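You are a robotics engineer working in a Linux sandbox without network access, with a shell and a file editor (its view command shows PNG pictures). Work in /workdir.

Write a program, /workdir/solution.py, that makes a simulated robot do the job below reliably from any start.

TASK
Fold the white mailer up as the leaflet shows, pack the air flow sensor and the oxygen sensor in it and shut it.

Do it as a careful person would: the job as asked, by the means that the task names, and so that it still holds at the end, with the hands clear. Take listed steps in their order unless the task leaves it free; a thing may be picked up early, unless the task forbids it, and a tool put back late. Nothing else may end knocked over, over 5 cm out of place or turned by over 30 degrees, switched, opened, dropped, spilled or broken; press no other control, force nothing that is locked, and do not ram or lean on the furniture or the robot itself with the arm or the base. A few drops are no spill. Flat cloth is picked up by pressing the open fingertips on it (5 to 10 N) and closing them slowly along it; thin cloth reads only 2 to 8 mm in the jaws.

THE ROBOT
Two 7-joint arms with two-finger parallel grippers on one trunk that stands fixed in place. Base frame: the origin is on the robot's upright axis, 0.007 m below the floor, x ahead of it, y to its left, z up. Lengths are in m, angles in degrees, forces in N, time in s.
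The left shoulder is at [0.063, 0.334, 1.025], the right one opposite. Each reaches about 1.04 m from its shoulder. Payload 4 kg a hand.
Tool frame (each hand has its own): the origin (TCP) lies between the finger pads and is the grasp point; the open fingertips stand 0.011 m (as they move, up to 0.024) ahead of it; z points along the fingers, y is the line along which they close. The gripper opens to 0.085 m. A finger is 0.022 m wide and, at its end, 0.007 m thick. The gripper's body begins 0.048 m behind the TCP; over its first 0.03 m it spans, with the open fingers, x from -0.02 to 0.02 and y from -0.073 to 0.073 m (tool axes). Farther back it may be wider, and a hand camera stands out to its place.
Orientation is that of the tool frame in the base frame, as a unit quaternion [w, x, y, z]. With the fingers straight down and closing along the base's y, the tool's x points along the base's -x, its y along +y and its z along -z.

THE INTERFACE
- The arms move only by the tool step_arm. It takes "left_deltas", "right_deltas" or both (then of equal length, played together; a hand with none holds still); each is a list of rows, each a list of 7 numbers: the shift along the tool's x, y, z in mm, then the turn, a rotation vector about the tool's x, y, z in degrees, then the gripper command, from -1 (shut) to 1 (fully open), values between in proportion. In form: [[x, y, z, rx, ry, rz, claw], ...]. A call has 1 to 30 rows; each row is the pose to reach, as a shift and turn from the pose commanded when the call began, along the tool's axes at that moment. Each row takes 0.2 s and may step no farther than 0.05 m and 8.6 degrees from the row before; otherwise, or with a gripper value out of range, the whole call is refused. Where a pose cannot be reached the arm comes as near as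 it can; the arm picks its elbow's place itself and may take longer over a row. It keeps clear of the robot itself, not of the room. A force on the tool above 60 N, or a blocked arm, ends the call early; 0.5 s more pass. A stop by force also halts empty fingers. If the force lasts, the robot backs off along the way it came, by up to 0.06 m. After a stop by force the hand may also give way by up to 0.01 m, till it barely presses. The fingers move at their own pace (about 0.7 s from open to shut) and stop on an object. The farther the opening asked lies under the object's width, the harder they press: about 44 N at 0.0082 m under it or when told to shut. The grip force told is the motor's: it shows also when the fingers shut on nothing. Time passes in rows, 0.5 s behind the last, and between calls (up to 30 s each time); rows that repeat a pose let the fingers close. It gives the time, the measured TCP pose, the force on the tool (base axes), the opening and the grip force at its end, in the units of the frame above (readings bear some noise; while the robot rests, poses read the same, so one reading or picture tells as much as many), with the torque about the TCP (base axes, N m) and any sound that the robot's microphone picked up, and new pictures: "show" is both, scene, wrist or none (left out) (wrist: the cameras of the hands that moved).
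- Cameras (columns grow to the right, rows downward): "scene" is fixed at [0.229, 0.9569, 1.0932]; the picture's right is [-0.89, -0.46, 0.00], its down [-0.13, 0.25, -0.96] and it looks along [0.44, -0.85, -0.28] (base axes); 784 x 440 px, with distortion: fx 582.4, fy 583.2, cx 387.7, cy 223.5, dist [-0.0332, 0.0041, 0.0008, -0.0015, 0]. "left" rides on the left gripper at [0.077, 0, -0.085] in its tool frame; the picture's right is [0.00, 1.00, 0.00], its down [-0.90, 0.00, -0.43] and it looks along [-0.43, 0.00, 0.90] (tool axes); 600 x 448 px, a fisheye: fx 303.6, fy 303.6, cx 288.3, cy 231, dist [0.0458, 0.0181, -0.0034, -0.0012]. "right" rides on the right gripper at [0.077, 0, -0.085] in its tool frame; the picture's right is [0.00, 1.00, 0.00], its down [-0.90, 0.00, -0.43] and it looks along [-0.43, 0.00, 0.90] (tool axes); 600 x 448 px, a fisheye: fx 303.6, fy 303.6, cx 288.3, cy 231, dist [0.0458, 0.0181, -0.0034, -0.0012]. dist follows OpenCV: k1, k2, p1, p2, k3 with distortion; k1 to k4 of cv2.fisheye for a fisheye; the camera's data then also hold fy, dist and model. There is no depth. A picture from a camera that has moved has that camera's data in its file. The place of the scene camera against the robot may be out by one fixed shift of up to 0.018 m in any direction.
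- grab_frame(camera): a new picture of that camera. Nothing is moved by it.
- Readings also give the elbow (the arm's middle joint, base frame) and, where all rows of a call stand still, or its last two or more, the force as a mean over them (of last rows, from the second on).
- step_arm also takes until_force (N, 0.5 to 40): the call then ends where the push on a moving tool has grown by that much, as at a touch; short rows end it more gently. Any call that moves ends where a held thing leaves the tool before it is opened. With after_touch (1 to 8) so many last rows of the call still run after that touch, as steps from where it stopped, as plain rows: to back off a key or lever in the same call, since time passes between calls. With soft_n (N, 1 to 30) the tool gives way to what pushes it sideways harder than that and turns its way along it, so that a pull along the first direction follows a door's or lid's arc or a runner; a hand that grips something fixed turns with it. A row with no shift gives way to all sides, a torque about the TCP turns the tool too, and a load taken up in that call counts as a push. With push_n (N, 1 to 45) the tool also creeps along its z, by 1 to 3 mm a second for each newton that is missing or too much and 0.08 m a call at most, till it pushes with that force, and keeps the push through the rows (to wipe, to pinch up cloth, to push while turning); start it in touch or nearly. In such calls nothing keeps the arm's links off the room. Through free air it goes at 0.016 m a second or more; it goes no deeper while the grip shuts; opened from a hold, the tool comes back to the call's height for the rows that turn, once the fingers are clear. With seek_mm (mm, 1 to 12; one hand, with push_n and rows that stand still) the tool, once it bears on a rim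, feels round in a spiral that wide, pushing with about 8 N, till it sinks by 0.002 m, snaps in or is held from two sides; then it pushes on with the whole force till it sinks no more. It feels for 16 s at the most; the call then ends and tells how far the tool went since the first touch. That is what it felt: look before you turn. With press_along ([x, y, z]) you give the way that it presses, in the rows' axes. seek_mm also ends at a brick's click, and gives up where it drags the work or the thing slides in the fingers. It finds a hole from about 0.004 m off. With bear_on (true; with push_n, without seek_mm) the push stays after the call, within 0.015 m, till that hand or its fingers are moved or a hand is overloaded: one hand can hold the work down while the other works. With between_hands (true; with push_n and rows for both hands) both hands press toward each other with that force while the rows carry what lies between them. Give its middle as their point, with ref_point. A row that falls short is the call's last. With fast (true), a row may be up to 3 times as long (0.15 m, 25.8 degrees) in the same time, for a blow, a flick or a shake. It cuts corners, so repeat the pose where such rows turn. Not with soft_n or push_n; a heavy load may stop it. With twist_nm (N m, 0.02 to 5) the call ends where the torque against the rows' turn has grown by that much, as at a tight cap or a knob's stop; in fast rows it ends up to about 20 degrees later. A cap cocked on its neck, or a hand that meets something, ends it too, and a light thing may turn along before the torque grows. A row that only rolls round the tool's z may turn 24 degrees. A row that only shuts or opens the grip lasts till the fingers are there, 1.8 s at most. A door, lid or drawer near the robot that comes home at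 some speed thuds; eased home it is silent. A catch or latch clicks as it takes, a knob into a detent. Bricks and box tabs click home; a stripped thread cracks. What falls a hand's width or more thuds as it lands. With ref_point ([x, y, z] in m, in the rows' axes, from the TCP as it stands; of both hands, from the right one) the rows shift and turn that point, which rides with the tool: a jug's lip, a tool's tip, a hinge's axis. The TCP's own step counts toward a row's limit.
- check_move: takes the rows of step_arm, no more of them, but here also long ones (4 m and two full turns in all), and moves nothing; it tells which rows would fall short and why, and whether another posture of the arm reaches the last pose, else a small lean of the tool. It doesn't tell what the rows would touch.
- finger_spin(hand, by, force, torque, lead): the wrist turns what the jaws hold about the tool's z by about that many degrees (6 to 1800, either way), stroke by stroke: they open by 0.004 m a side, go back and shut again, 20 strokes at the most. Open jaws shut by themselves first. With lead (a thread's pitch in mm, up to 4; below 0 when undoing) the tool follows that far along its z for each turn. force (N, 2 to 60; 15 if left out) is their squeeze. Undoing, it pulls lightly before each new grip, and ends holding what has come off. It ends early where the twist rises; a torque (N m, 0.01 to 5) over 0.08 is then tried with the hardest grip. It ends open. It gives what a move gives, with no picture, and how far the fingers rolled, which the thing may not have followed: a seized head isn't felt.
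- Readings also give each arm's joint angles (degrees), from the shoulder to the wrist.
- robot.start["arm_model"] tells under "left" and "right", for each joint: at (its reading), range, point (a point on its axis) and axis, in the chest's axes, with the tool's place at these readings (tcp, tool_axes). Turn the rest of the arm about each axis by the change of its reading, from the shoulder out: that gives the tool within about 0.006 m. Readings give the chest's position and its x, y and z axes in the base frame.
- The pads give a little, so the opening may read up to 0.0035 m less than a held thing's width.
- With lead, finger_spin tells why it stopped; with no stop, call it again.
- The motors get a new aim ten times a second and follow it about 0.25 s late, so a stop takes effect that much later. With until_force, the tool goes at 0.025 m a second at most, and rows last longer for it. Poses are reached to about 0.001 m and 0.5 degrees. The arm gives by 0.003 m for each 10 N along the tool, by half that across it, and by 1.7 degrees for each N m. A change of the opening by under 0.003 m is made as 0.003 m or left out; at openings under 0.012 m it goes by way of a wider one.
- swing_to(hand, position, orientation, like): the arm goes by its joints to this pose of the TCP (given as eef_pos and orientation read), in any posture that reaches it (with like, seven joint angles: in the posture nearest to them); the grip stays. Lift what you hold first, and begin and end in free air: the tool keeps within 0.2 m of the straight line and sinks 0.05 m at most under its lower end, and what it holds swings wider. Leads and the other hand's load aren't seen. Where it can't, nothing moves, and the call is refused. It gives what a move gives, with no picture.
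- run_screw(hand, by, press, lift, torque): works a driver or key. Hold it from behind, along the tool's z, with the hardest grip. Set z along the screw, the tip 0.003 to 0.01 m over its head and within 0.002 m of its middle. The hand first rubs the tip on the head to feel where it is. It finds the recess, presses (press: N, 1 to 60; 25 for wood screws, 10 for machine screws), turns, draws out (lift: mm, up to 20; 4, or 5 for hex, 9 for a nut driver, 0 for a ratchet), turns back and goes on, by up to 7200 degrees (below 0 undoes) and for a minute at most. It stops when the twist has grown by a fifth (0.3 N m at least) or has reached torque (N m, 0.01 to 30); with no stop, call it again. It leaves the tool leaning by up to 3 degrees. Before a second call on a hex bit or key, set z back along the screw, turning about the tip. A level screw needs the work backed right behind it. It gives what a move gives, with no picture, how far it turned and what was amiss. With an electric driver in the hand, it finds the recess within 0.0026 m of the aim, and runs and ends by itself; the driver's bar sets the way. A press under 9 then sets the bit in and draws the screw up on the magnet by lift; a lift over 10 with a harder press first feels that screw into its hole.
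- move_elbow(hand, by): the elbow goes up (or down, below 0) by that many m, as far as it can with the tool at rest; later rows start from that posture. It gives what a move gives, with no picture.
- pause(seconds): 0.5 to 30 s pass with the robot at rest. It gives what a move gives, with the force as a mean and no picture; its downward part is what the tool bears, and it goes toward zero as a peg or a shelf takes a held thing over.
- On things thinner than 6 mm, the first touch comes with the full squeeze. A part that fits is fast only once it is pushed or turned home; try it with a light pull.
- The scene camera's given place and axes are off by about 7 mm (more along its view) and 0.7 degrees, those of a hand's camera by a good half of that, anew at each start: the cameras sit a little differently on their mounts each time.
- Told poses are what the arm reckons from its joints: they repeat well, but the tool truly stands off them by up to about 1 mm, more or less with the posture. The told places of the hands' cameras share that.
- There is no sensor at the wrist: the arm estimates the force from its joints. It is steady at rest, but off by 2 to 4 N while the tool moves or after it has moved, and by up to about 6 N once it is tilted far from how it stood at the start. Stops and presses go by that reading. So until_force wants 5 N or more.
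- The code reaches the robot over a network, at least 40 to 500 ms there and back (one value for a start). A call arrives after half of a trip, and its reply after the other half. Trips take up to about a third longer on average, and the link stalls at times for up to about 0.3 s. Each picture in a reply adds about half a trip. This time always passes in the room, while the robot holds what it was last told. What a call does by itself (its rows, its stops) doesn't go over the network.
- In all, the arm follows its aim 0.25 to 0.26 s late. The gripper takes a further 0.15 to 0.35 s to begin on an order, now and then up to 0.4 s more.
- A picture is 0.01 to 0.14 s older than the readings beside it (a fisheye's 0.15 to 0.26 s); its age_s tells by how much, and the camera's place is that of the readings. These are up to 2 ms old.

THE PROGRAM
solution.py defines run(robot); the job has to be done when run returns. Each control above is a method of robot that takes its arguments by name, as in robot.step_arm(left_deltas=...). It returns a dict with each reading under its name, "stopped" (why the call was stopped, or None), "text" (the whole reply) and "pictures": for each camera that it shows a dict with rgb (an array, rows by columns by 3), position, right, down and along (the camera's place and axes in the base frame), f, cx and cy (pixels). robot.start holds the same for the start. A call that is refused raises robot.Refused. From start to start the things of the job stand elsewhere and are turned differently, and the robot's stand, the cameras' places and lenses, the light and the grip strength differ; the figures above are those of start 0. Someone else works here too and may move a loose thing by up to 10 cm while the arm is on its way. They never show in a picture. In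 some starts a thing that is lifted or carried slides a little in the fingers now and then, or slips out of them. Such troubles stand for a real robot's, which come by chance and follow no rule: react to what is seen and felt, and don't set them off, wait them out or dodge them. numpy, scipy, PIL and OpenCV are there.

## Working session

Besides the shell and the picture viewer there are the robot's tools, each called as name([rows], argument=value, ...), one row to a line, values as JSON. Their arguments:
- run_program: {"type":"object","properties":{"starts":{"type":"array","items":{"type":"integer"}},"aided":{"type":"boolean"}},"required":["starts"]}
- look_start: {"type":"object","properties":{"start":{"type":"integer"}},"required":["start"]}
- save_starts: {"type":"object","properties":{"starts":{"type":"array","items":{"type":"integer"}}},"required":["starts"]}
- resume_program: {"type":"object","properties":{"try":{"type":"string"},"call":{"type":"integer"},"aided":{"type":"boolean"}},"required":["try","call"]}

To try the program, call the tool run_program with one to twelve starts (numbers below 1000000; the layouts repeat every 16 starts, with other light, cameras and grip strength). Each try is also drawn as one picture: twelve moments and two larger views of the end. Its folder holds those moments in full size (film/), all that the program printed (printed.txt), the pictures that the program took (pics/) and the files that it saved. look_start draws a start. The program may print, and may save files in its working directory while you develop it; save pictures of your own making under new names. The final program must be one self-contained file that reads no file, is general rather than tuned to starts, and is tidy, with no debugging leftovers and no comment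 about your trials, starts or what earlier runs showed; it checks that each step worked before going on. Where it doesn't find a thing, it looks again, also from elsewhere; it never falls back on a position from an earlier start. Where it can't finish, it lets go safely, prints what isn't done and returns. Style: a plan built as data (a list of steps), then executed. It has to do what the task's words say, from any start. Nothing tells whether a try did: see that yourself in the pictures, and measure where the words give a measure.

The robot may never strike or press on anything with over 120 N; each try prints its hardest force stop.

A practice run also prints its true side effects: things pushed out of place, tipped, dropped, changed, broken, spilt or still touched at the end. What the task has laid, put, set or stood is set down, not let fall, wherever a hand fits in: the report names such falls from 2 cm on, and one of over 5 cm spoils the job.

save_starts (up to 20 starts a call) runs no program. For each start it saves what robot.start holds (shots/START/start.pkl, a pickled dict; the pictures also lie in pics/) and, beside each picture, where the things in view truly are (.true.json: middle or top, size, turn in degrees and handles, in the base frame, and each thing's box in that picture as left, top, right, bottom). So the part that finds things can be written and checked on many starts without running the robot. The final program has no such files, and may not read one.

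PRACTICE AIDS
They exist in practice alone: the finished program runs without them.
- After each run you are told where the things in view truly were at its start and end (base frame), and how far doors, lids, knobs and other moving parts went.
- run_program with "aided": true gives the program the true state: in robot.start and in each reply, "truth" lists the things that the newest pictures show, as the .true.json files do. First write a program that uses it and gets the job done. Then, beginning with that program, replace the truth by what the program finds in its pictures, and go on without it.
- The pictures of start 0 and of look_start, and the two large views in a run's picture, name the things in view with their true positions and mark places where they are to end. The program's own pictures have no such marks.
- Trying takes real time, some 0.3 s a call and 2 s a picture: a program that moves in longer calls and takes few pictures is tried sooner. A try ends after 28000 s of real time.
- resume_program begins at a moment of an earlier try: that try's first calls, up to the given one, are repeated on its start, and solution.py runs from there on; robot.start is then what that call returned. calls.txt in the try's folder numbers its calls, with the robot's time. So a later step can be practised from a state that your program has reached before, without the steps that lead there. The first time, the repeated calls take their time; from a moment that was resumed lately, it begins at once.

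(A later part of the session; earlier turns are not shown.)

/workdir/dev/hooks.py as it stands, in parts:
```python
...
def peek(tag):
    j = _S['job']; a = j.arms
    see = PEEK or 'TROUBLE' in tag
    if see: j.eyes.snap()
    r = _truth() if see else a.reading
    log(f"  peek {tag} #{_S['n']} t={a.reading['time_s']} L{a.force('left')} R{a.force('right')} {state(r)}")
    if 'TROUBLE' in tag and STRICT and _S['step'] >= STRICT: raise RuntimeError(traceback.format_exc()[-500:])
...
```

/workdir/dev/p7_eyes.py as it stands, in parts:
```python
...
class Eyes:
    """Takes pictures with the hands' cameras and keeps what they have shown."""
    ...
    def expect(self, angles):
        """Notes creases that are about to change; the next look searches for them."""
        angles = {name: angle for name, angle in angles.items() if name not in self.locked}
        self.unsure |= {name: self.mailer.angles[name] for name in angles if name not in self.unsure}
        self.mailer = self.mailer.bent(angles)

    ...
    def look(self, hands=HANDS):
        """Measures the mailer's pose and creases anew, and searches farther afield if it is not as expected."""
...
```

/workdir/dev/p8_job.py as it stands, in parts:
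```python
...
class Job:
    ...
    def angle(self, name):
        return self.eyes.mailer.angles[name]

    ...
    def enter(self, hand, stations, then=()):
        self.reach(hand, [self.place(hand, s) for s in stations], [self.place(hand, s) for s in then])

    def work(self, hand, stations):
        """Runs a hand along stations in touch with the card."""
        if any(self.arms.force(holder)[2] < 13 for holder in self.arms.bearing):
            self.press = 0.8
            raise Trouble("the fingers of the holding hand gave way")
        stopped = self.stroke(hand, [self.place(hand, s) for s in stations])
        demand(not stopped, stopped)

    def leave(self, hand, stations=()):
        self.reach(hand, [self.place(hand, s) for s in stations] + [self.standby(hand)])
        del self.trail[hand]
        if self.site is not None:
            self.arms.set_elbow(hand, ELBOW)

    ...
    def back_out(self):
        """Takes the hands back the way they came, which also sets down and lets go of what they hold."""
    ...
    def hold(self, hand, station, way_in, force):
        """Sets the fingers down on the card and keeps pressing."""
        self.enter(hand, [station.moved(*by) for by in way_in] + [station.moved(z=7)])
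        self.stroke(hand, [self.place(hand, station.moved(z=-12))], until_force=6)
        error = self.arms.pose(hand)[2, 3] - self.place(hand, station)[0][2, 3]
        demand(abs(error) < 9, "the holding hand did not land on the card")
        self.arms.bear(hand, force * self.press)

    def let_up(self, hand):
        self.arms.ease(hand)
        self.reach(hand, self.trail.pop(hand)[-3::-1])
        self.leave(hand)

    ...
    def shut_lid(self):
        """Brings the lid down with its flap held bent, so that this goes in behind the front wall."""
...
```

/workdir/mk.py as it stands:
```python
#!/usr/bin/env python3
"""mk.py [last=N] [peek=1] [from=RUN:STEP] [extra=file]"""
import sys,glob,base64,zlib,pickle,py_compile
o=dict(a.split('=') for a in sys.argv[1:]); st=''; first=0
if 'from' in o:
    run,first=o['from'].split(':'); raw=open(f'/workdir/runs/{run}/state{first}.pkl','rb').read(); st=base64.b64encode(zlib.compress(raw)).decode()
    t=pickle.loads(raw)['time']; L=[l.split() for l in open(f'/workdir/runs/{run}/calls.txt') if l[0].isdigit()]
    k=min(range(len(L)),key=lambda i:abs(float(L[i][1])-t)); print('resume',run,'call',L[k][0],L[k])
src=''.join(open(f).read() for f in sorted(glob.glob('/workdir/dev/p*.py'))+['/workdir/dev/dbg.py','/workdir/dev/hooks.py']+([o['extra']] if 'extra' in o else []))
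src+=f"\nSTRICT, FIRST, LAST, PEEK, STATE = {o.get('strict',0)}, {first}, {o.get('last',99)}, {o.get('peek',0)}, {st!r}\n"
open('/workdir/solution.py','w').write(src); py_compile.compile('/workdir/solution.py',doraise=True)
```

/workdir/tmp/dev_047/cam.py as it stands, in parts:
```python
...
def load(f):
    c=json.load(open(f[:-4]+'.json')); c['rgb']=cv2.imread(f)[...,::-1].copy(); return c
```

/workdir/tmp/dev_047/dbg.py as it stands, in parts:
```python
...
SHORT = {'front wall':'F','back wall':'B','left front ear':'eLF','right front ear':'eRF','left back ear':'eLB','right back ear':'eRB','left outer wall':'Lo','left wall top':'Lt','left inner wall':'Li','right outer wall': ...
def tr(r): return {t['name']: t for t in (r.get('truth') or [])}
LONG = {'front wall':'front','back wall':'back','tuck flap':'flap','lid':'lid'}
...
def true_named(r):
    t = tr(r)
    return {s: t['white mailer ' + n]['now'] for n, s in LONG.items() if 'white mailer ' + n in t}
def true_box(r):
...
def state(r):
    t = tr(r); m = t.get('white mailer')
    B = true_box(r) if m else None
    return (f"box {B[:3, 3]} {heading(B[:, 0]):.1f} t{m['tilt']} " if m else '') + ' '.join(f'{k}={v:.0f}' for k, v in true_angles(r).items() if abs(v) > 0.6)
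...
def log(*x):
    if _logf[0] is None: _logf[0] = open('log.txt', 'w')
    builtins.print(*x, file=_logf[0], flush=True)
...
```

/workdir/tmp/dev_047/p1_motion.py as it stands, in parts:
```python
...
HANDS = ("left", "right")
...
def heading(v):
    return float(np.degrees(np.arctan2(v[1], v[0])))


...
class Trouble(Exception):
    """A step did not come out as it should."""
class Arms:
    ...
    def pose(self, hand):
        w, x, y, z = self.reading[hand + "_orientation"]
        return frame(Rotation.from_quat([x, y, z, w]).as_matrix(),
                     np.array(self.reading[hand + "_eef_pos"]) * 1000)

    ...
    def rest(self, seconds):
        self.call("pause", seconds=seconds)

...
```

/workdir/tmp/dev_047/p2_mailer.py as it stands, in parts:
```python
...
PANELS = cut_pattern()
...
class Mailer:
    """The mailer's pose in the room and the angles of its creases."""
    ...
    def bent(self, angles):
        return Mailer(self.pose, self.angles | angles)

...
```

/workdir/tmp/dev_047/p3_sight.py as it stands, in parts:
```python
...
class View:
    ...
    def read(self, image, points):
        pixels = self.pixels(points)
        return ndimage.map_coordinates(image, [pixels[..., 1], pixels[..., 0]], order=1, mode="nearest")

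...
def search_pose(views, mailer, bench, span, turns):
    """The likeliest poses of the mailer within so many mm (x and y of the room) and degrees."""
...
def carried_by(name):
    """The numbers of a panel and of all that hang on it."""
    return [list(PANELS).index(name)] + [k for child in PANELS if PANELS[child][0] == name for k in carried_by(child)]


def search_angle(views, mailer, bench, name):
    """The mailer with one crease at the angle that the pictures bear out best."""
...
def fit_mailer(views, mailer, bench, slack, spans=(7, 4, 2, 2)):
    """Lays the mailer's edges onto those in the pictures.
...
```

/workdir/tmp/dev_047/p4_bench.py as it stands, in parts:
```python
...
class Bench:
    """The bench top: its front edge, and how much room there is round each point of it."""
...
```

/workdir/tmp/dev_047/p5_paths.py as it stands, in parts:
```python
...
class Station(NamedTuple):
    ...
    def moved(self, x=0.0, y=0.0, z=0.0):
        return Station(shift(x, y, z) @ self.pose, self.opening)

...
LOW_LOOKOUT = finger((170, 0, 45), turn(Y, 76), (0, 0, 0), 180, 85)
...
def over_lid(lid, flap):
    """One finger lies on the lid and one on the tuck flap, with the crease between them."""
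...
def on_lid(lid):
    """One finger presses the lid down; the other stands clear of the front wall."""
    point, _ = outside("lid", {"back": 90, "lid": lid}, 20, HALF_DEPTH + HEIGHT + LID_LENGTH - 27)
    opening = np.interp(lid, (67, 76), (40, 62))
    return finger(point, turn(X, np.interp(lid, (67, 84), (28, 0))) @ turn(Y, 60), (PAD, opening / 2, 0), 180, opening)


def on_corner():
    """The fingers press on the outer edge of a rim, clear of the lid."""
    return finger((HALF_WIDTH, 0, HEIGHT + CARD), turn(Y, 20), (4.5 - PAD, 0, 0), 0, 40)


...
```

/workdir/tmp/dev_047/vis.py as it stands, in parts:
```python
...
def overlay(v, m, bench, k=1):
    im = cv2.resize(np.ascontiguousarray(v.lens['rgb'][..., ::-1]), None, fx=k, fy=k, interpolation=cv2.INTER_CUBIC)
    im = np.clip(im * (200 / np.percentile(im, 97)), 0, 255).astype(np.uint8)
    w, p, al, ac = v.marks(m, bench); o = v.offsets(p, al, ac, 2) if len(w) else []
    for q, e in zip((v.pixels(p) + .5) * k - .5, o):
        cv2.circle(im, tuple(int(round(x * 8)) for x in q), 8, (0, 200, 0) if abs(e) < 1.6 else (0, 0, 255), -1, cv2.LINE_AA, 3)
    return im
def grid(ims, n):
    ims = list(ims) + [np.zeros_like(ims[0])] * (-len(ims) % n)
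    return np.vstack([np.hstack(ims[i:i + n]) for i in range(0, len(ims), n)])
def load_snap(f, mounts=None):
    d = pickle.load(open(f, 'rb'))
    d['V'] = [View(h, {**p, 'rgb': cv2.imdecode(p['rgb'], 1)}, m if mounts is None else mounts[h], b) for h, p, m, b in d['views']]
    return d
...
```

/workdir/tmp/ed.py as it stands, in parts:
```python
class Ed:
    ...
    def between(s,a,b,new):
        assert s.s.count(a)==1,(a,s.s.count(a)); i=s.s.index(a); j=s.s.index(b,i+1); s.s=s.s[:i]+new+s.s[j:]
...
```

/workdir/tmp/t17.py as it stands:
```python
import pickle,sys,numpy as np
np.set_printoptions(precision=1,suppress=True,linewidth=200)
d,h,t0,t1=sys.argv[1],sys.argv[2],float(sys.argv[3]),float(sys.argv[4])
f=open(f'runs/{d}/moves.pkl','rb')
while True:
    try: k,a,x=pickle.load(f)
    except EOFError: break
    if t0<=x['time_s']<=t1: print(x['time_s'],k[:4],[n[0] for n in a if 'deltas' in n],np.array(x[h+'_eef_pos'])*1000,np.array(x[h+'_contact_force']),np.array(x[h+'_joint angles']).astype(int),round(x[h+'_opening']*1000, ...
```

```bash
cd /workdir; cat dev/vis.py | head -40; grep -n 'STEP 13' -A12 runs/047_start39/log.txt | cut -c1-220; grep -n 'STEP 12' -A12 runs/047_start28/log.txt | cut -c1-220
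```

```text
exec(open('/workdir/dev/geo.py').read())
class FakeRobot:
    def __init__(s, st): s.start = st
class NoBench:
    def lies_behind(s, eye, p): return np.ones(len(p), bool)
def start_views(n):
    st = pickle.load(open(f'/workdir/shots/{n}/start.pkl', 'rb')); a = Arms(FakeRobot(st))
    balls = np.vstack([a.balls(h) for h in HANDS]); T = {}
    for f in glob.glob(f'/workdir/shots/{n}/pics/*.true.json'):
        d = json.load(open(f))
        for t in (d if isinstance(d, list) else d.get('things', d)): T[t['name']] = t
    return [View(h, st['pictures'][h], np.eye(4), balls) for h in HANDS], {'truth': list(T.values())}
def overlay(v, m, bench, k=1):
    im = cv2.resize(np.ascontiguousarray(v.lens['rgb'][..., ::-1]), None, fx=k, fy=k, interpolation=cv2.INTER_CUBIC)
    im = np.clip(im * (200 / np.percentile(im, 97)), 0, 255).astype(np.uint8)
    w, p, al, ac = v.marks(m, bench); o = v.offsets(p, al, ac, 2) if len(w) else []
    for q, e in zip((v.pixels(p) + .5) * k - .5, o):
        cv2.circle(im, tuple(int(round(x * 8)) for x in q), 8, (0, 200, 0) if abs(e) < 1.6 else (0, 0, 255), -1, cv2.LINE_AA, 3)
    return im
def grid(ims, n):
    ims = list(ims) + [np.zeros_like(ims[0])] * (-len(ims) % n)
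    return np.vstack([np.hstack(ims[i:i + n]) for i in range(0, len(ims), n)])
def load_snap(f, mounts=None):
    d = pickle.load(open(f, 'rb'))
    d['V'] = [View(h, {**p, 'rgb': cv2.imdecode(p['rgb'], 1)}, m if mounts is None else mounts[h], b) for h, p, m, b in d['views']]
    return d
def moves(run):
    f=open(glob.glob(f'/workdir/runs/{run}*/moves.pkl')[0],'rb'); o=[]
    while True:
        try: o.append(pickle.load(f))
        except EOFError: return o
46:STEP 13 roll the left side over its ears t=341.4
47-  peek drawn #22 t=350.8 L[ 1.2 -0.4 11.6] R[-0.1 -0.8 -0.7] box [550.4   2.7 749.8] -90.3 t0 F=91 eLF=84 eRF=88 eLB=92 eRB=84 lid=1 wR=-1
48-  look 367/400 #23 box [551.4   2.6 749.4] -90.5 err [ 0.2 -0.7 -0.3] -0.1 F=90 B=87 eLF=87(+3) eLB=92 eRF=90 eRB=90
49-  peek TROUBLE the left side does not close over its ears #24 t=399.6 L[ 0.7  3.3 27.2] R[ 0.1 -7.9 14. ] box [495.6   8.9 749.8] -55.4 t0 F=93 B=78 eLF=84 eRF=62 eLB=92 eRB=84 lid=41 wL=7
50-  peek TROUBLE the mailer does not look as it should #26 t=424.7 L[-0.6  0.4 -1.9] R[-2.9 -2.1 -1.2] box [493.4  21.6 749.7] -53.3 t0 B=80 eRF=71 eLB=92 eRB=84 lid=21 wL=1 wR=1 tuck=-1
51-  peek TROUBLE the mailer does not look as it should #28 t=430.9 L[-0.5  0.4 -2. ] R[-2.9 -2.2 -1.2] box [493.4  21.6 749.7] -53.3 t0 B=80 eRF=71 eLB=92 eRB=84 lid=21 wL=1 wR=1 tuck=-1
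52-  peek TROUBLE the mailer does not look as it should #30 t=437.2 L[-0.5  0.5 -2. ] R[-2.9 -2.1 -1.2] box [493.4  21.6 749.7] -53.3 t0 B=80 eRF=71 eLB=92 eRB=84 lid=21 wL=1 wR=1 tuck=-1
53-FAILED
47:STEP 12 fold the left ears in t=421.1
48-  peek bent #23 t=444.7 L[-1.5 -0.6  2.8] R[ 8.1  4.7 33.6] box [554.1   0.5 743.8] -90.0 t0 B=59 eLF=-1 eRF=87 eLB=152 eRB=85 lid=1
49-  look 265/280 #24 box [559.6  -3.8 742.9] -91.7 err [ 0.3 -0.4 -0.8] 0.0 F=67(-1) B=60 eLB=90? eRF=87 eRB=85
50-  peek bent #24 t=469.8 L[-1.2  3.9  5. ] R[-0.6 -3.6  6. ] box [595.1 -32.2 743.9] -102.4 t0 F=66 eLF=-7 eRF=87 eLB=90 eRB=85 wR=-1
51-  look 230/241 span40 #25 box [595.9 -31.8 742.9] -102.9 err [-0.3 -0.7 -0.8] -0.2 F=68 B=61 eLB=89? eRF=86 eRB=84
52-  peek bent #25 t=492.7 L[-0.6  8.2 17. ] R[-0.6 -3.   6.8] box [622.  -43.4 743.9] -111.7 t0 F=82 B=61 eRF=87 eLB=90 eRB=85
53-  look 226/238 span40 #26 box [624.  -41.9 742.9] -112.2 err [ 0.4 -0.4 -0.9] -0.0 F=78(-1) B=62 eLB=90? eRF=86 eRB=82(-3)
54-  peek TROUBLE the left front ear does not stay in #27 t=502.2 L[-1.1 -0.3  1. ] R[0.2 1.9 8.3] box [623.6 -41.5 743.9] -112.2 t0 F=80 B=61 eLF=1 eRF=87 eRB=85 Lo=1 wR=-1
55-    step_arm 507.2 stopped in row 4 (right hand): the held thing left the tool; the commanded pose is now the measured one
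56-  look 566/601 #28 box [628.2 -36.8 742.9] -113.0 err [-0.1  0.4 -0.8] -0.1 F=79? B=62? eLB=90 eRF=89(+2) eRB=86(+1)
57-  peek bent #28 t=538.5 L[4.2 4.8 7.2] R[-2.9 -2.   8.3] box [647.7 -66.8 743.8] -121.5 t0 F=82 B=62 eLF=22 eRF=87 eLB=90 eRB=85
58-    step_arm 545.2 left hand out of reach, approached as far as the arm can: row 5 (row 5: joint 4 at its end (1 is at the shoulder); short by 0.042 m and 0.0 degrees)
59-  peek TROUBLE a hand was held up on its way (the left hand fell short) #29 t=546.6 L[-1.4 -1.4  0.1] R[-1.1  1.2  7.1] box [649.4 -66.7 743.9] -122.0 t0 F=80 B=62 eLF=15 eRF=87 eRB=85 wR=-1
```

```bash
cd /workdir; cat > tmp/t19.py <<'E'
import sys,re,time
exec(open('/workdir/dev/vis.py').read()); exec(open('/workdir/dev/dbg.py').read())
SH = {v: SHORT[k] for k, v in LONG.items()}
f='runs/047_start39/v025.pkl'
d=load_snap(f); e=Eyes(None); e.bench=Bench(d['edge']); e.bench.clearance=pickle.load(open(sorted(glob.glob(f.rsplit('/',1)[0]+'/state*.pkl'))[-1],'rb'))['bench'][1].astype(float)
e.mailer=Mailer(*d['mailer']); print(d['unsure'], {k:round(v) for k,v in e.mailer.angles.items() if abs(v)>2})
e.unsure={k:(88 if k in('front','back') else 0) for k in d['unsure']}; e.locked=d['locked']; e.snap=lambda h:d['V']
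t=time.time()
try: e.look()
except Trouble: print('FAIL')
print(time.time()-t, e.last[1].sum(), e.last[0].sum(), e.last[2])
print(e.mailer.pose[:3,3], heading(e.mailer.pose[:,0]), {SH.get(k):round(v) for k,v in e.mailer.angles.items() if abs(v)>2}); print(state(d['truth']))
cv2.imwrite('tmp/m.png', grid([overlay(v,e.mailer,e.bench) for v in d['V']],2))
E
python3 tmp/t19.py; python3 tmp/t17.py runs/047_start39 right 355 375 | cut -c1-200
```

```text
['front', 'back', 'left outer', 'left rim', 'left inner'] {'front': 80, 'back': 80, 'left front ear': 87, 'left back ear': 92, 'left outer': 50, 'left rim': 58, 'left inner': 50, 'right front ear': 90, 'right back ear': 90}
FAIL
10.736181497573853 289.0 520.0 150
[551.4   2.6 749.4] -90.52913114015871 {'F': 80, 'B': 80, 'eLF': 87, 'eLB': 92, 'Lo': 50, 'Lt': 58, 'Li': 50, 'eRF': 90, 'eRB': 90}
box [493.4  21.6 749.7] -53.3 t0 B=80 eRF=71 eLB=92 eRB=84 lid=21 wL=1 wR=1 tuck=-1Traceback (most recent call last):
  File "/workdir/tmp/t17.py", line 4, in <module>
    f=open(f'runs/{d}/moves.pkl','rb')
FileNotFoundError: [Errno 2] No such file or directory: 'runs/runs/047_start39/moves.pkl'
```

View /workdir/tmp/m.png

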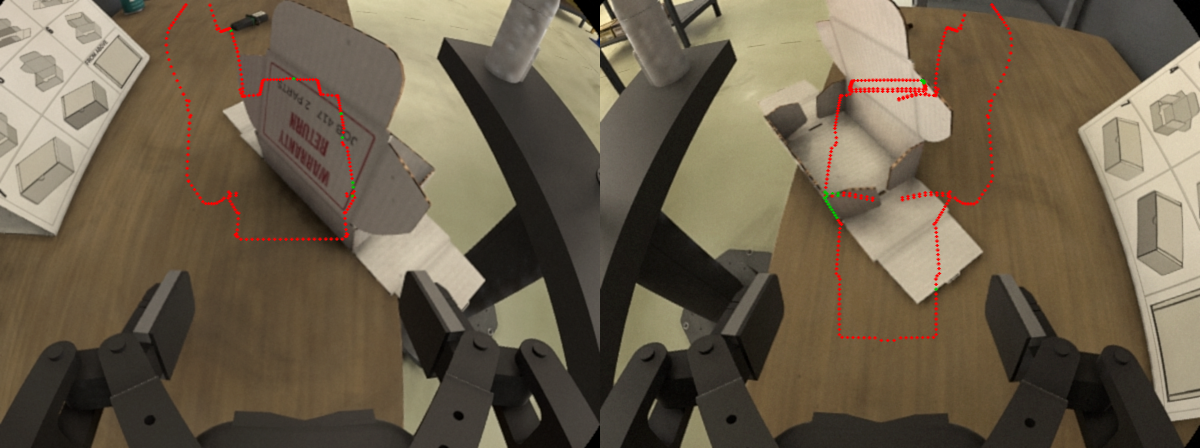

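```bash
cd /workdir; python3 tmp/t17.py 047_start39 right 355 385 | cut -c1-200; cat >> tmp/t19.py <<'E'
g=Mailer(*d['mailer']).bent({'front':80,'back':80,'left outer':0,'left rim':0,'left inner':0})
for gg in (g, g.bent({'back':88,'front':88})):
    t=search_pose(d['V'],gg,e.bench,(150,150),60); print(t.pose[:3,3],heading(t.pose[:,0]))
E
python3 tmp/t19.py | tail -2
```

```text
356.5 step ['l'] [549.7 -76.9 785.5] [-0.5 -0.3 -0.1] [ -3  65 -65  90  71  66 100] 2.7 32.7 
357.6 paus [] [549.7 -76.9 785.4] [-0.6 -0.6 -0.1] [ -3  65 -65  90  71  66 100] 2.7 33.2 {'seconds': 0.5}
360.0 step ['r'] [549.  -83.3 802.7] [ 0.9 -0.1  2.1] [-12  64 -70  95  71  58 102] 2.7 32.7 
363.4 step ['l'] [549.  -83.4 802.6] [ 1.  -0.3  2.4] [-12  64 -70  95  71  58 102] 2.7 33.1 
364.6 step ['l'] [549.  -83.4 802.6] [ 1.  -0.2  2.2] [-12  64 -70  95  71  58 102] 2.7 32.4 
365.6 step ['r'] [549.9 -75.2 792.9] [-2.6  0.4 14.1] [ -3  64 -65  89  70  66 100] 3.1 32.5 
366.4 step ['l'] [549.8 -75.1 792.9] [-2.6  0.9 14. ] [ -3  64 -65  89  70  65 100] 3.1 32.8 
367.3 step ['l'] [549.9 -75.1 792.9] [-2.7  0.9 13.9] [ -3  64 -65  89  70  65 100] 3.1 32.6 
368.3 step ['l'] [549.9 -75.2 792.9] [-2.7  0.9 13.9] [ -3  64 -65  90  70  65 100] 3.1 33.0 
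369.5 step ['l'] [549.9 -75.2 792.9] [-2.7  0.9 14. ] [ -3  64 -65  90  70  65 100] 3.1 32.7 
370.8 step ['l'] [549.9 -75.2 792.9] [-2.8  0.7 14. ] [ -3  64 -65  90  70  65 100] 3.1 32.6 
372.0 step ['l'] [550.  -75.2 792.9] [-2.7  0.8 13.9] [ -3  64 -65  90  70  65 100] 3.1 32.5 
373.3 step ['l'] [550.  -75.3 792.9] [-1.9  0.3 13.7] [ -3  64 -65  90  70  65 100] 3.1 32.7 
374.5 step ['l'] [550.  -75.3 792.9] [-1.9  0.5 13.6] [ -3  64 -65  90  70  65 100] 3.1 32.6 
375.9 step ['l'] [550.  -75.3 792.9] [-2.   0.3 13.8] [ -3  64 -65  90  70  65 100] 2.7 32.6 
376.7 step ['l'] [550.  -75.5 792.9] [-2.5 -0.3 13.5] [ -3  64 -65  90  70  65 100] 2.7 32.6 
378.2 step ['l'] [549.9 -75.7 792.9] [-2.9 -0.5 13.7] [ -3  64 -65  90  70  65 100] 2.7 32.9 
378.9 step ['l'] [549.6 -76.  792.8] [-3.3 -1.3 13.6] [ -3  64 -64  90  70  65 100] 3.1 32.2 
379.7 step ['l'] [549.5 -76.4 792.8] [-3.3 -2.  13.9] [ -3  64 -64  90  70  65 100] 3.1 33.0 
380.8 step ['l'] [549.6 -76.8 792.8] [-3.2 -2.4 13.8] [ -3  64 -65  90  70  65 100] 3.1 32.7 
382.0 step ['l'] [549.4 -76.8 792.7] [-3.6 -2.1 14. ] [ -3  64 -65  90  70  65 100] 3.5 33.2 
383.3 step ['l'] [549.7 -77.3 792.7] [-3.4 -2.6 14.5] [ -3  64 -64  90  70  65 100] 3.5 33.4 
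384.5 step ['l'] [550.  -78.  793.1] [-2.8 -4.3 14.2] [ -3  64 -64  90  71  65 100] 3.5 33.5 
[495.2  20.4 749.4] -53.52913114015872
[495.2  20.4 749.4] -53.52913114015872
```

```bash
cd /workdir; cat >> tmp/t19.py <<'E'
views=d['V']; free=[n for n in PANELS if n not in e.locked]; slack = {"x": 8, "y": 8, "yaw": 4} | dict.fromkeys(free, 3)
def sh(t): print(t.pose[:3,3], round(heading(t.pose[:,0]),1), {SH.get(k):round(v) for k,v in t.angles.items() if abs(v)>2})
guess=gg
t,_=fit_mailer(views,t,e.bench,slack,(9,6,3)); sh(t)
for name in free:
    t = t.bent({other: guess.angles[other] for other in np.take(list(PANELS), carried_by(name))})
    t = search_angle(views,t,e.bench,name)
sh(t)
t,(s,fo)=fit_mailer(views,t,e.bench,slack,(5,3,2,2)); sh(t); print(fo.sum(),s.sum())
cv2.imwrite('tmp/m.png', grid([overlay(v,t,e.bench) for v in d['V']],2))
E
python3 tmp/t19.py | tail -4
```

```text
[493.7  21.3 749.4] -53.3 {'F': 81, 'B': 81, 'lid': 17, 'eLF': 87, 'eLB': 92, 'eRF': 74, 'eRB': 84}
[493.7  21.3 749.4] -53.3 {'F': 80, 'B': 64, 'eLF': 88, 'eLB': -4, 'Lo': -10, 'eRF': 71, 'eRB': 5, 'Rt': 4}
[493.7  21.6 749.4] -53.3 {'F': 81, 'B': 63, 'lid': 2, 'eLF': 87, 'Lo': -5, 'eRF': 72, 'eRB': 6}
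298.0 501.0
```

View /workdir/tmp/m.png

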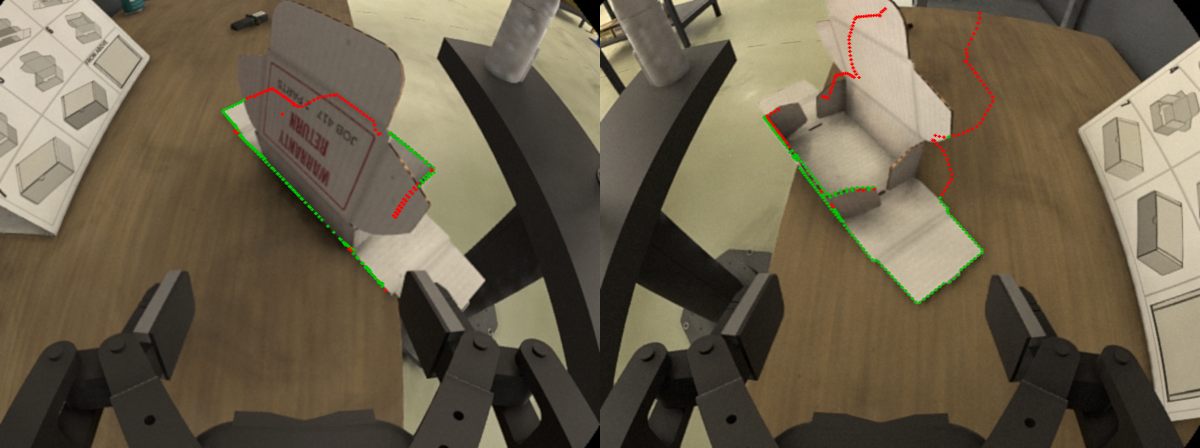

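```bash
cd /workdir; cat > tmp/e4.py <<'E'
exec(open('/workdir/tmp/ed.py').read())
with Ed('p3') as r:
    r('''def search_angle(views, mailer, bench, name):
    """The mailer with one crease at the angle that the pictures bear out best."""
    def score(trial):
        total = -abs(trial.angles[name] - mailer.angles[name]) / 30
''','''def search_angle(views, mailer, bench, name, expected):
    """The mailer as it is, or, if the pictures bear that out better, with a crease turned and those beyond as expected."""
    def score(trial):
        total = -abs(trial.angles[name] - expected[name]) / 30
''')
    r('''    return max((mailer.bent({name: angle}) for angle in np.arange(-10, 125, 1.5)), key=score)
''','''    beyond = {other: expected[other] for k, other in enumerate(PANELS) if k in carried_by(name)}
    return max([mailer] + [mailer.bent(beyond | {name: angle}) for angle in np.arange(-10, 125, 1.5)], key=score)
''')
with Ed('p7') as r:
    r('''                trial = trial.bent({other: guess.angles[other] for other in np.take(list(PANELS), carried_by(name))})
                trial = search_angle(views, trial, self.bench, name)
''','''                trial = search_angle(views, trial, self.bench, name, guess.angles)
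''')
E
python3 tmp/e4.py
cat > tmp/t11.py <<'E'
"""offline replay of looks: t11.py RUNGLOB [steps]"""
import sys,re
exec(open('/workdir/dev/vis.py').read()); exec(open('/workdir/dev/dbg.py').read())
from multiprocessing import Pool
SH = {v: SHORT[k] for k, v in LONG.items()}
def one(f):
    d=load_snap(f); e=Eyes(None); e.bench=Bench(d['edge']); e.bench.clearance=pickle.load(open(sorted(glob.glob(f.rsplit('/',1)[0]+'/state*.pkl'))[-1],'rb'))['bench'][1].astype(float)
    e.mailer=Mailer(*d['mailer']); e.unsure=d['unsure'] if isinstance(d['unsure'],dict) else {k:(80 if k in('front','back') else 0) for k in d['unsure']}; e.locked=d['locked']; e.snap=lambda h:d['V']
    try: e.look()
    except Trouble: return f"{f[5:]} s{d['step']} FAIL"
    T=true_named(d['truth']); err={SH[k]:round(v-T[k]) for k,v in e.mailer.angles.items() if k in T and k not in e.locked and abs(v-T[k])>3.4}
    q=e.last[1].sum()/e.last[0].sum()
    pe=np.abs((e.mailer.pose-true_box(d['truth']))[:2,3]).max() if 'white mailer' in tr(d['truth']) else 0
    if err or q<0.72 or pe>2.2 or e.last[2]: return f"{f[5:]} s{d['step']} q{q:.2f} span{e.last[2]} pe{pe:.1f} {err}"
F=[]
if sys.argv[1].endswith('.pkl'): F=sys.argv[1:]
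else:
  for r in sorted(glob.glob('runs/'+sys.argv[1])):
    for l in open(r+'/log.txt'):
        if l.startswith('STEP'): st=int(l.split()[1])
        if l.startswith('  look') and (st in map(int,sys.argv[2:]) if sys.argv[2:] else st>=8): F.append(f"{r}/v{int(re.search(r'#([0-9]+)',l)[1]):03d}.pkl")
with Pool(2) as p:
    for o in p.imap(one,F):
        if o: print(o,flush=True)
print(len(F))
E
python3 tmp/t11.py runs/047_start39/v025.pkl; time python3 tmp/t11.py '047*'
```

```text
047_start39/v025.pkl s13 FAIL
1
047_start28/v025.pkl s12 q0.95 span45 pe0.7 {}
047_start28/v026.pkl s12 q0.95 span45 pe0.4 {}
047_start29/v027.pkl s13 q0.91 span0 pe0.6 {'eRB': 4}
047_start29/v034.pkl s18 q0.82 span0 pe0.8 {'wR': 5}
047_start29/v035.pkl s19 q0.82 span0 pe0.5 {'wL': 3, 'wR': 4}
047_start29/v036.pkl s20 q0.66 span150 pe0.1 {'wL': 3, 'wR': 4}
047_start30/v025.pkl s12 q0.96 span0 pe1.4 {'Li': 4}
047_start30/v052.pkl s20 q0.62 span150 pe0.7 {}
047_start31/v038.pkl s20 q0.72 span150 pe0.6 {}
047_start32/v040.pkl s20 q0.70 span150 pe0.1 {}
047_start33/v029.pkl s13 q0.85 span0 pe2.4 {'wL': -3}
047_start33/v038.pkl s20 q0.77 span150 pe1.7 {}
047_start34/v035.pkl s20 q0.69 span150 pe0.2 {}
047_start35/v040.pkl s18 q0.85 span0 pe1.4 {'wR': 4}
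047_start35/v041.pkl s19 q0.83 span0 pe1.3 {'wR': 4}
047_start35/v042.pkl s20 q0.68 span150 pe1.2 {'wR': 4}
047_start36/v032.pkl s19 q0.78 span0 pe0.7 {'wL': 4}
047_start36/v033.pkl s20 q0.83 span0 pe0.5 {'wL': 5, 'wR': 4}
047_start38/v031.pkl s18 q0.87 span0 pe1.1 {'wR': 4}
047_start38/v032.pkl s19 q0.84 span0 pe1.0 {'wR': 4}
047_start38/v033.pkl s20 q0.73 span150 pe1.5 {'wR': 4}
238
real	1m17.918s
user	2m33.059s
sys	0m1.352s
```

```bash
cd /workdir; cat > tmp/t19.py <<'E'
import sys,re,time
exec(open('/workdir/dev/vis.py').read()); exec(open('/workdir/dev/dbg.py').read())
SH = {v: SHORT[k] for k, v in LONG.items()}
_f=fit_mailer
def fit_mailer(*a):
    t,(s,fo)=x=_f(*a); print(t.pose[:3,3], round(heading(t.pose[:,0]),1), {SH.get(k):round(v) for k,v in t.angles.items() if abs(v)>2 and v!=90}, fo.sum(), s.sum()); return x
ims=[]
for f in sys.argv[1:]:
    d=load_snap(f); e=Eyes(None); e.bench=Bench(d['edge']); e.bench.clearance=pickle.load(open(sorted(glob.glob(f.rsplit('/',1)[0]+'/state*.pkl'))[-1],'rb'))['bench'][1].astype(float)
    e.mailer=Mailer(*d['mailer']); e.unsure=d['unsure'] if isinstance(d['unsure'],dict) else {k:(88 if k in('front','back') else 0) for k in d['unsure']}; e.locked=d['locked']; e.snap=lambda h:d['V']
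    try: e.look()
    except Trouble: print('FAIL')
    print(state(d['truth'])); ims+=[overlay(v,e.mailer,e.bench) for v in d['V']]
cv2.imwrite('tmp/m.png', grid(ims,2))
E
python3 tmp/t19.py runs/047_start39/v025.pkl runs/047_start30/v052.pkl
```

```text
[555.9  -0.5 749.4] -91.4 {'F': 77, 'B': 80, 'lid': 2, 'eLF': 87, 'eLB': 92, 'Lo': 52, 'Lt': 56, 'Li': 49, 'eRF': 105, 'eRB': 89, 'Ro': -5} 60.0 574.0
[558.6  -1.8 749.4] -92.0 {'F': 74, 'B': 99, 'lid': 4, 'tuck': 2, 'eLF': 85, 'eLB': 92, 'Lo': 122, 'Lt': 72, 'Li': 50, 'eRF': 108, 'eRB': 90, 'Ro': -7, 'Ri': -2} 59.0 661.0
[496.9 -48.6 749.4] -89.2 {'F': 85, 'B': 81, 'eLF': 88, 'eLB': 93, 'Lo': 48, 'Lt': 57, 'Li': 49, 'wL': -8, 'eRF': 89, 'eRB': 92} 66.0 604.0
[493.8 -43.5 749.4] -90.5 {'F': 21, 'B': 118, 'tuck': 3, 'eLF': 86, 'eLB': 91, 'Lo': 51, 'Lt': 30, 'Li': 119, 'wL': -3, 'eRF': 90, 'eRB': 90} 53.0 426.0
[493.7  21.3 749.4] -53.3 {'F': 81, 'B': 81, 'lid': 17, 'eLF': 87, 'eLB': 92, 'eRF': 74, 'eRB': 84} 422.0 488.0
[493.6  21.4 749.4] -53.3 {'F': 81, 'B': 81, 'lid': 18, 'eLF': 87, 'eLB': 93, 'eRF': -5, 'eRB': 84} 417.0 481.0
box [493.4  21.6 749.7] -53.3 t0 B=80 eRF=71 eLB=92 eRB=84 lid=21 wL=1 wR=1 tuck=-1
[558.5   8.4 733.8] -88.6 {'lid': 94, 'tuck': 88, 'wL': 96, 'wR': 97} 203.0 329.0
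[558.8   8.4 733.8] -88.4 {'lid': 115, 'tuck': 91, 'wL': 98, 'wR': 97} 215.0 345.0
[558.5   8.4 733.8] -88.6 {'lid': 94, 'tuck': 88, 'wL': 96, 'wR': 97} 203.0 329.0
[558.8   8.4 733.8] -88.4 {'lid': 115, 'tuck': 91, 'wL': 98, 'wR': 97} 215.0 345.0
[558.9   8.4 733.8] -88.5 {'lid': 4, 'tuck': 86, 'wL': 96, 'wR': 97} 152.0 319.0
[558.7   8.4 733.8] -88.4 {'lid': 114, 'tuck': 88, 'wL': 96, 'wR': 97} 214.0 343.0
[558.5   8.4 733.8] -88.6 {'lid': 94, 'tuck': 88, 'wL': 96, 'wR': 97} 203.0 329.0
[558.7   8.4 733.8] -88.4 {'lid': 114, 'tuck': 88, 'wL': 96, 'wR': 97} 214.0 343.0
box [558.9   7.7 734. ] -88.7 t0 eLF=89 eRF=89 eLB=89 eRB=90 Lo=90 Lt=86 Li=93 Ro=90 Rt=94 Ri=86 wL=96 wR=97
```

View /workdir/tmp/m.png

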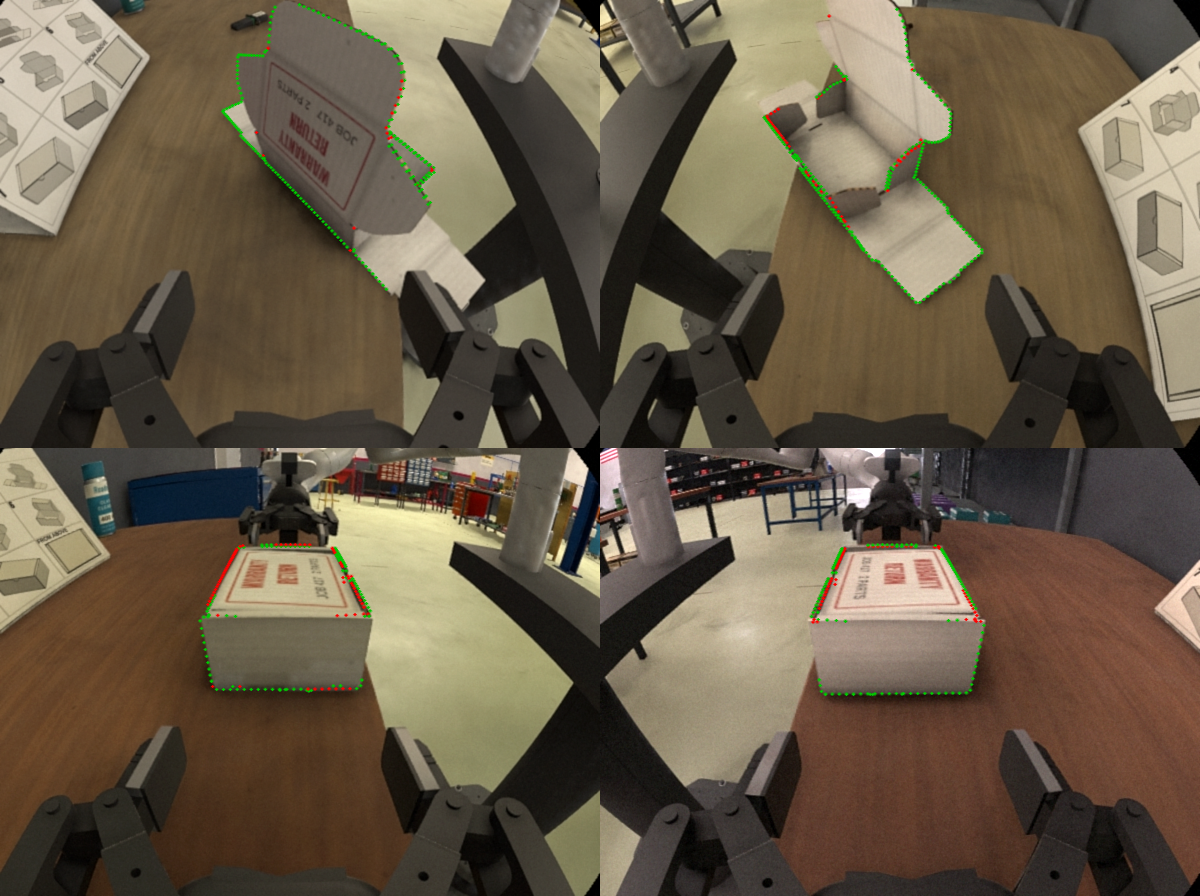

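```bash
cd /workdir; cat > tmp/e5.py <<'E'
exec(open('/workdir/tmp/ed.py').read())
with Ed('p7') as r:
    r('''        best = (0.0, None)
        for guess, span, creases in ((self.mailer, 0, self.unsure), (self.mailer, 45, self.unsure),
                                     (self.mailer.bent(self.unsure), 150, free), (self.mailer, 150, free)):
''','''        best, unchanged = (0.0, None), self.mailer.bent(self.unsure)
        for guess, span, creases in ((self.mailer, 0, self.unsure), (self.mailer, 45, self.unsure),
                                     (self.mailer, 150, self.unsure), (unchanged, 150, self.unsure), (unchanged, 200, free)):
''')
with Ed('p8') as r:
    r.between('''    def shut_lid(self):''','''    # ---- packing''','''    def shut_lid(self):
        if self.angle("lid") < 84:
            self.lower_lid()
        for hand in HANDS:
            self.enter(hand, [LOW_LOOKOUT])
        self.eyes.look()
        self.back_out()
        if self.angle("lid") < 84:
            self.eyes.expect({"flap": 70})
            raise Trouble("the lid is not shut")

    def lower_lid(self):
        """Brings the lid down with its flap held bent, so that this goes in behind the front wall."""
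        lid, flap = self.angle("lid") - 6, self.angle("flap") - 12
        self.hold("left", on_corner(), [(130, 0, 60), (25, 0, 25)], 25)
        path = [over_lid(lid, flap)] + [over_lid(max(lid, a), max(flap, b)) for a, b in (
            (3, 70), (10, 90), (25, 108), (40, 118), (54, 120), (61, 120), (67, 113))]
        self.enter("right", [path[0].moved(*by) for by in ((170, 15, 15), (70, 15, 15))], path)
        self.eyes.mailer = self.eyes.mailer.bent({"flap": 88})
        self.eyes.expect({"lid": 92})
        self.work("right", path[:-2])
        peek('54')
        self.work("right", path[-2:] + [on_lid(angle) for angle in (72, 78, 84, 88, 91, 94)])
        self.arms.rest(3)
        self.leave("right", [on_lid(90).moved(20, 0, 50)])
        self.let_up("left")

''')
E
cat tmp/ed.py; python3 tmp/e5.py; grep -n -B3 -A3 '# ---- packing' dev/p8_job.py; ./mk.py from=047_start39:13 last=14 peek=1
```

```text
class Ed:
    def __init__(s,p):
        import glob; s.p=glob.glob(f'/workdir/dev/{p}*.py')[0]; s.s=open(s.p).read()
    def __enter__(s): return s
    def __call__(s,a,b):
        assert s.s.count(a)==1,(a,s.s.count(a)); s.s=s.s.replace(a,b)
    def between(s,a,b,new):
        assert s.s.count(a)==1,(a,s.s.count(a)); i=s.s.index(a); j=s.s.index(b,i+1); s.s=s.s[:i]+new+s.s[j:]
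    def __exit__(s,t,*a):
        if t is None: open(s.p,'w').write(s.s)
529-        self.leave("right", [on_lid(90).moved(20, 0, 50)])
530-        self.let_up("left")
531-
532:    # ---- packing
533-
534-    def pack(self, name):
535-        def has_arrived():
resume 047_start39 call 170 ['170', '341.4', 's', 'pause']
```

resume_program(try="047_start39", call=170, aided=true)

```text
start 39: the program ran to its end; ended at 602 s after 147 calls; force stops 0; side effects: return box left side is still touched; return box left inner is still touched; return box right inner is still touched; picture: runs/049_start39/film.png
truly, at the start (base frame, m): white mailer middle [0.6, -0.201, 0.75], turned -45.0 degrees; air flow sensor middle [0.639, -0.452, 0.757], turned -138.0 degrees; white mailer inside top [0.603, -0.198, 0.751], turned -45.0 degrees; oxygen sensor middle [0.522, 0.091, 0.759], turned -165.0 degrees; white mailer front wall middle [0.544, -0.258, 0.75], turned to 0.0 degrees (shut 90.0, open 0.0); white mailer left front ear middle [0.472, -0.185, 0.75], turned to -0.0 degrees (shut 90.0, open 0.0); white mailer right front ear middle [0.617, -0.329, 0.75], turned to -0.0 degrees (shut 90.0, open 0.0); white mailer left outer wall middle [0.52, -0.122, 0.75], turned to -0.0 degrees (shut 90.0, open 0.0); white mailer left wall top middle [0.497, -0.099, 0.75], turned to -0.0 degrees (shut 90.0, open 0.0); white mailer right outer wall middle [0.68, -0.28, 0.75], turned to -0.0 degrees (shut 90.0, open 0.0); white mailer left inner wall middle [0.475, -0.077, 0.75], turned to -0.0 degrees (shut 90.0, open 0.0); white mailer right wall top middle [0.703, -0.303, 0.75], turned to -0.0 degrees (shut 90.0, open 0.0)
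truly, at the end (base frame, m): white mailer middle [0.551, 0.004, 0.75], turned -91.0 degrees; air flow sensor middle [0.639, -0.452, 0.757], turned -138.0 degrees; white mailer inside top [0.555, 0.004, 0.752], turned -91.0 degrees; oxygen sensor middle [0.572, 0.38, 0.759], turned -135.0 degrees; white mailer left inner wall middle [0.552, 0.081, 0.78], turned to 91.5 degrees (shut 90.0, open 0.0); white mailer left outer wall middle [0.552, 0.087, 0.779], turned to 90.3 degrees (shut 90.0, open 0.0); white mailer left wall top middle [0.552, 0.083, 0.808], turned to 89.0 degrees (shut 90.0, open 0.0); white mailer left front ear middle [0.522, 0.084, 0.778], turned to 89.8 degrees (shut 90.0, open 0.0); white mailer left back ear middle [0.582, 0.083, 0.778], turned to 89.8 degrees (shut 90.0, open 0.0); white mailer right inner wall middle [0.548, -0.148, 0.813], turned to 4.5 degrees (shut 90.0, open 0.0); white mailer right wall top middle [0.549, -0.127, 0.79], turned to 5.3 degrees (shut 90.0, open 0.0); white mailer left lid wing middle [0.605, 0.097, 0.858], turned to 0.1 degrees (shut 90.0, open 0.0); white mailer front wall middle [0.498, 0.005, 0.779], turned to 88.5 degrees (shut 90.0, open 0.0); white mailer back wall middle [0.603, 0.003, 0.78], turned to 88.6 degrees (shut 90.0, open 0.0); white mailer right outer wall middle [0.549, -0.102, 0.769], turned to 38.4 degrees (shut 90.0, open 0.0); white mailer right front ear middle [0.52, -0.076, 0.779], turned to 87.8 degrees (shut 90.0, open 0.0)
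truly, parts that move: white mailer front wall turns from 90 (shut) to 0 (open) degrees: 0 at the start, 0 to 134.6 on the way, 88.5 at the end; white mailer left front ear turns from 90 (shut) to 0 (open) degrees: -0 at the start, -0.7 to 155.4 on the way, 89.8 at the end; white mailer right front ear turns from 90 (shut) to 0 (open) degrees: -0 at the start, -0.7 to 150.4 on the way, 87.8 at the end; white mailer left outer wall turns from 90 (shut) to 0 (open) degrees: -0 at the start, -0 to 90.5 on the way, 90.3 at the end; white mailer left wall top turns from 90 (shut) to 0 (open) degrees: -0 at the start, -0.2 to 98.4 on the way, 89 at the end; white mailer right outer wall turns from 90 (shut) to 0 (open) degrees: -0 at the start, -0 to 38.5 on the way, 38.4 at the end; white mailer left inner wall turns from 90 (shut) to 0 (open) degrees: -0 at the start, -0 to 105.9 on the way, 91.5 at the end; white mailer right wall top turns from 90 (shut) to 0 (open) degrees: -0 at the start, -0.2 to 7.8 on the way, 5.3 at the end
Trouble in the step 'roll the right side over its ears': the mailer does not look as it should
Trouble in the step 'roll the right side over its ears': the mailer does not look as it should
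Trouble in the step 'roll the right side over its ears': the mailer does not look as it should
Trouble in the step 'roll the right side over its ears': the mailer does not look as it should
```

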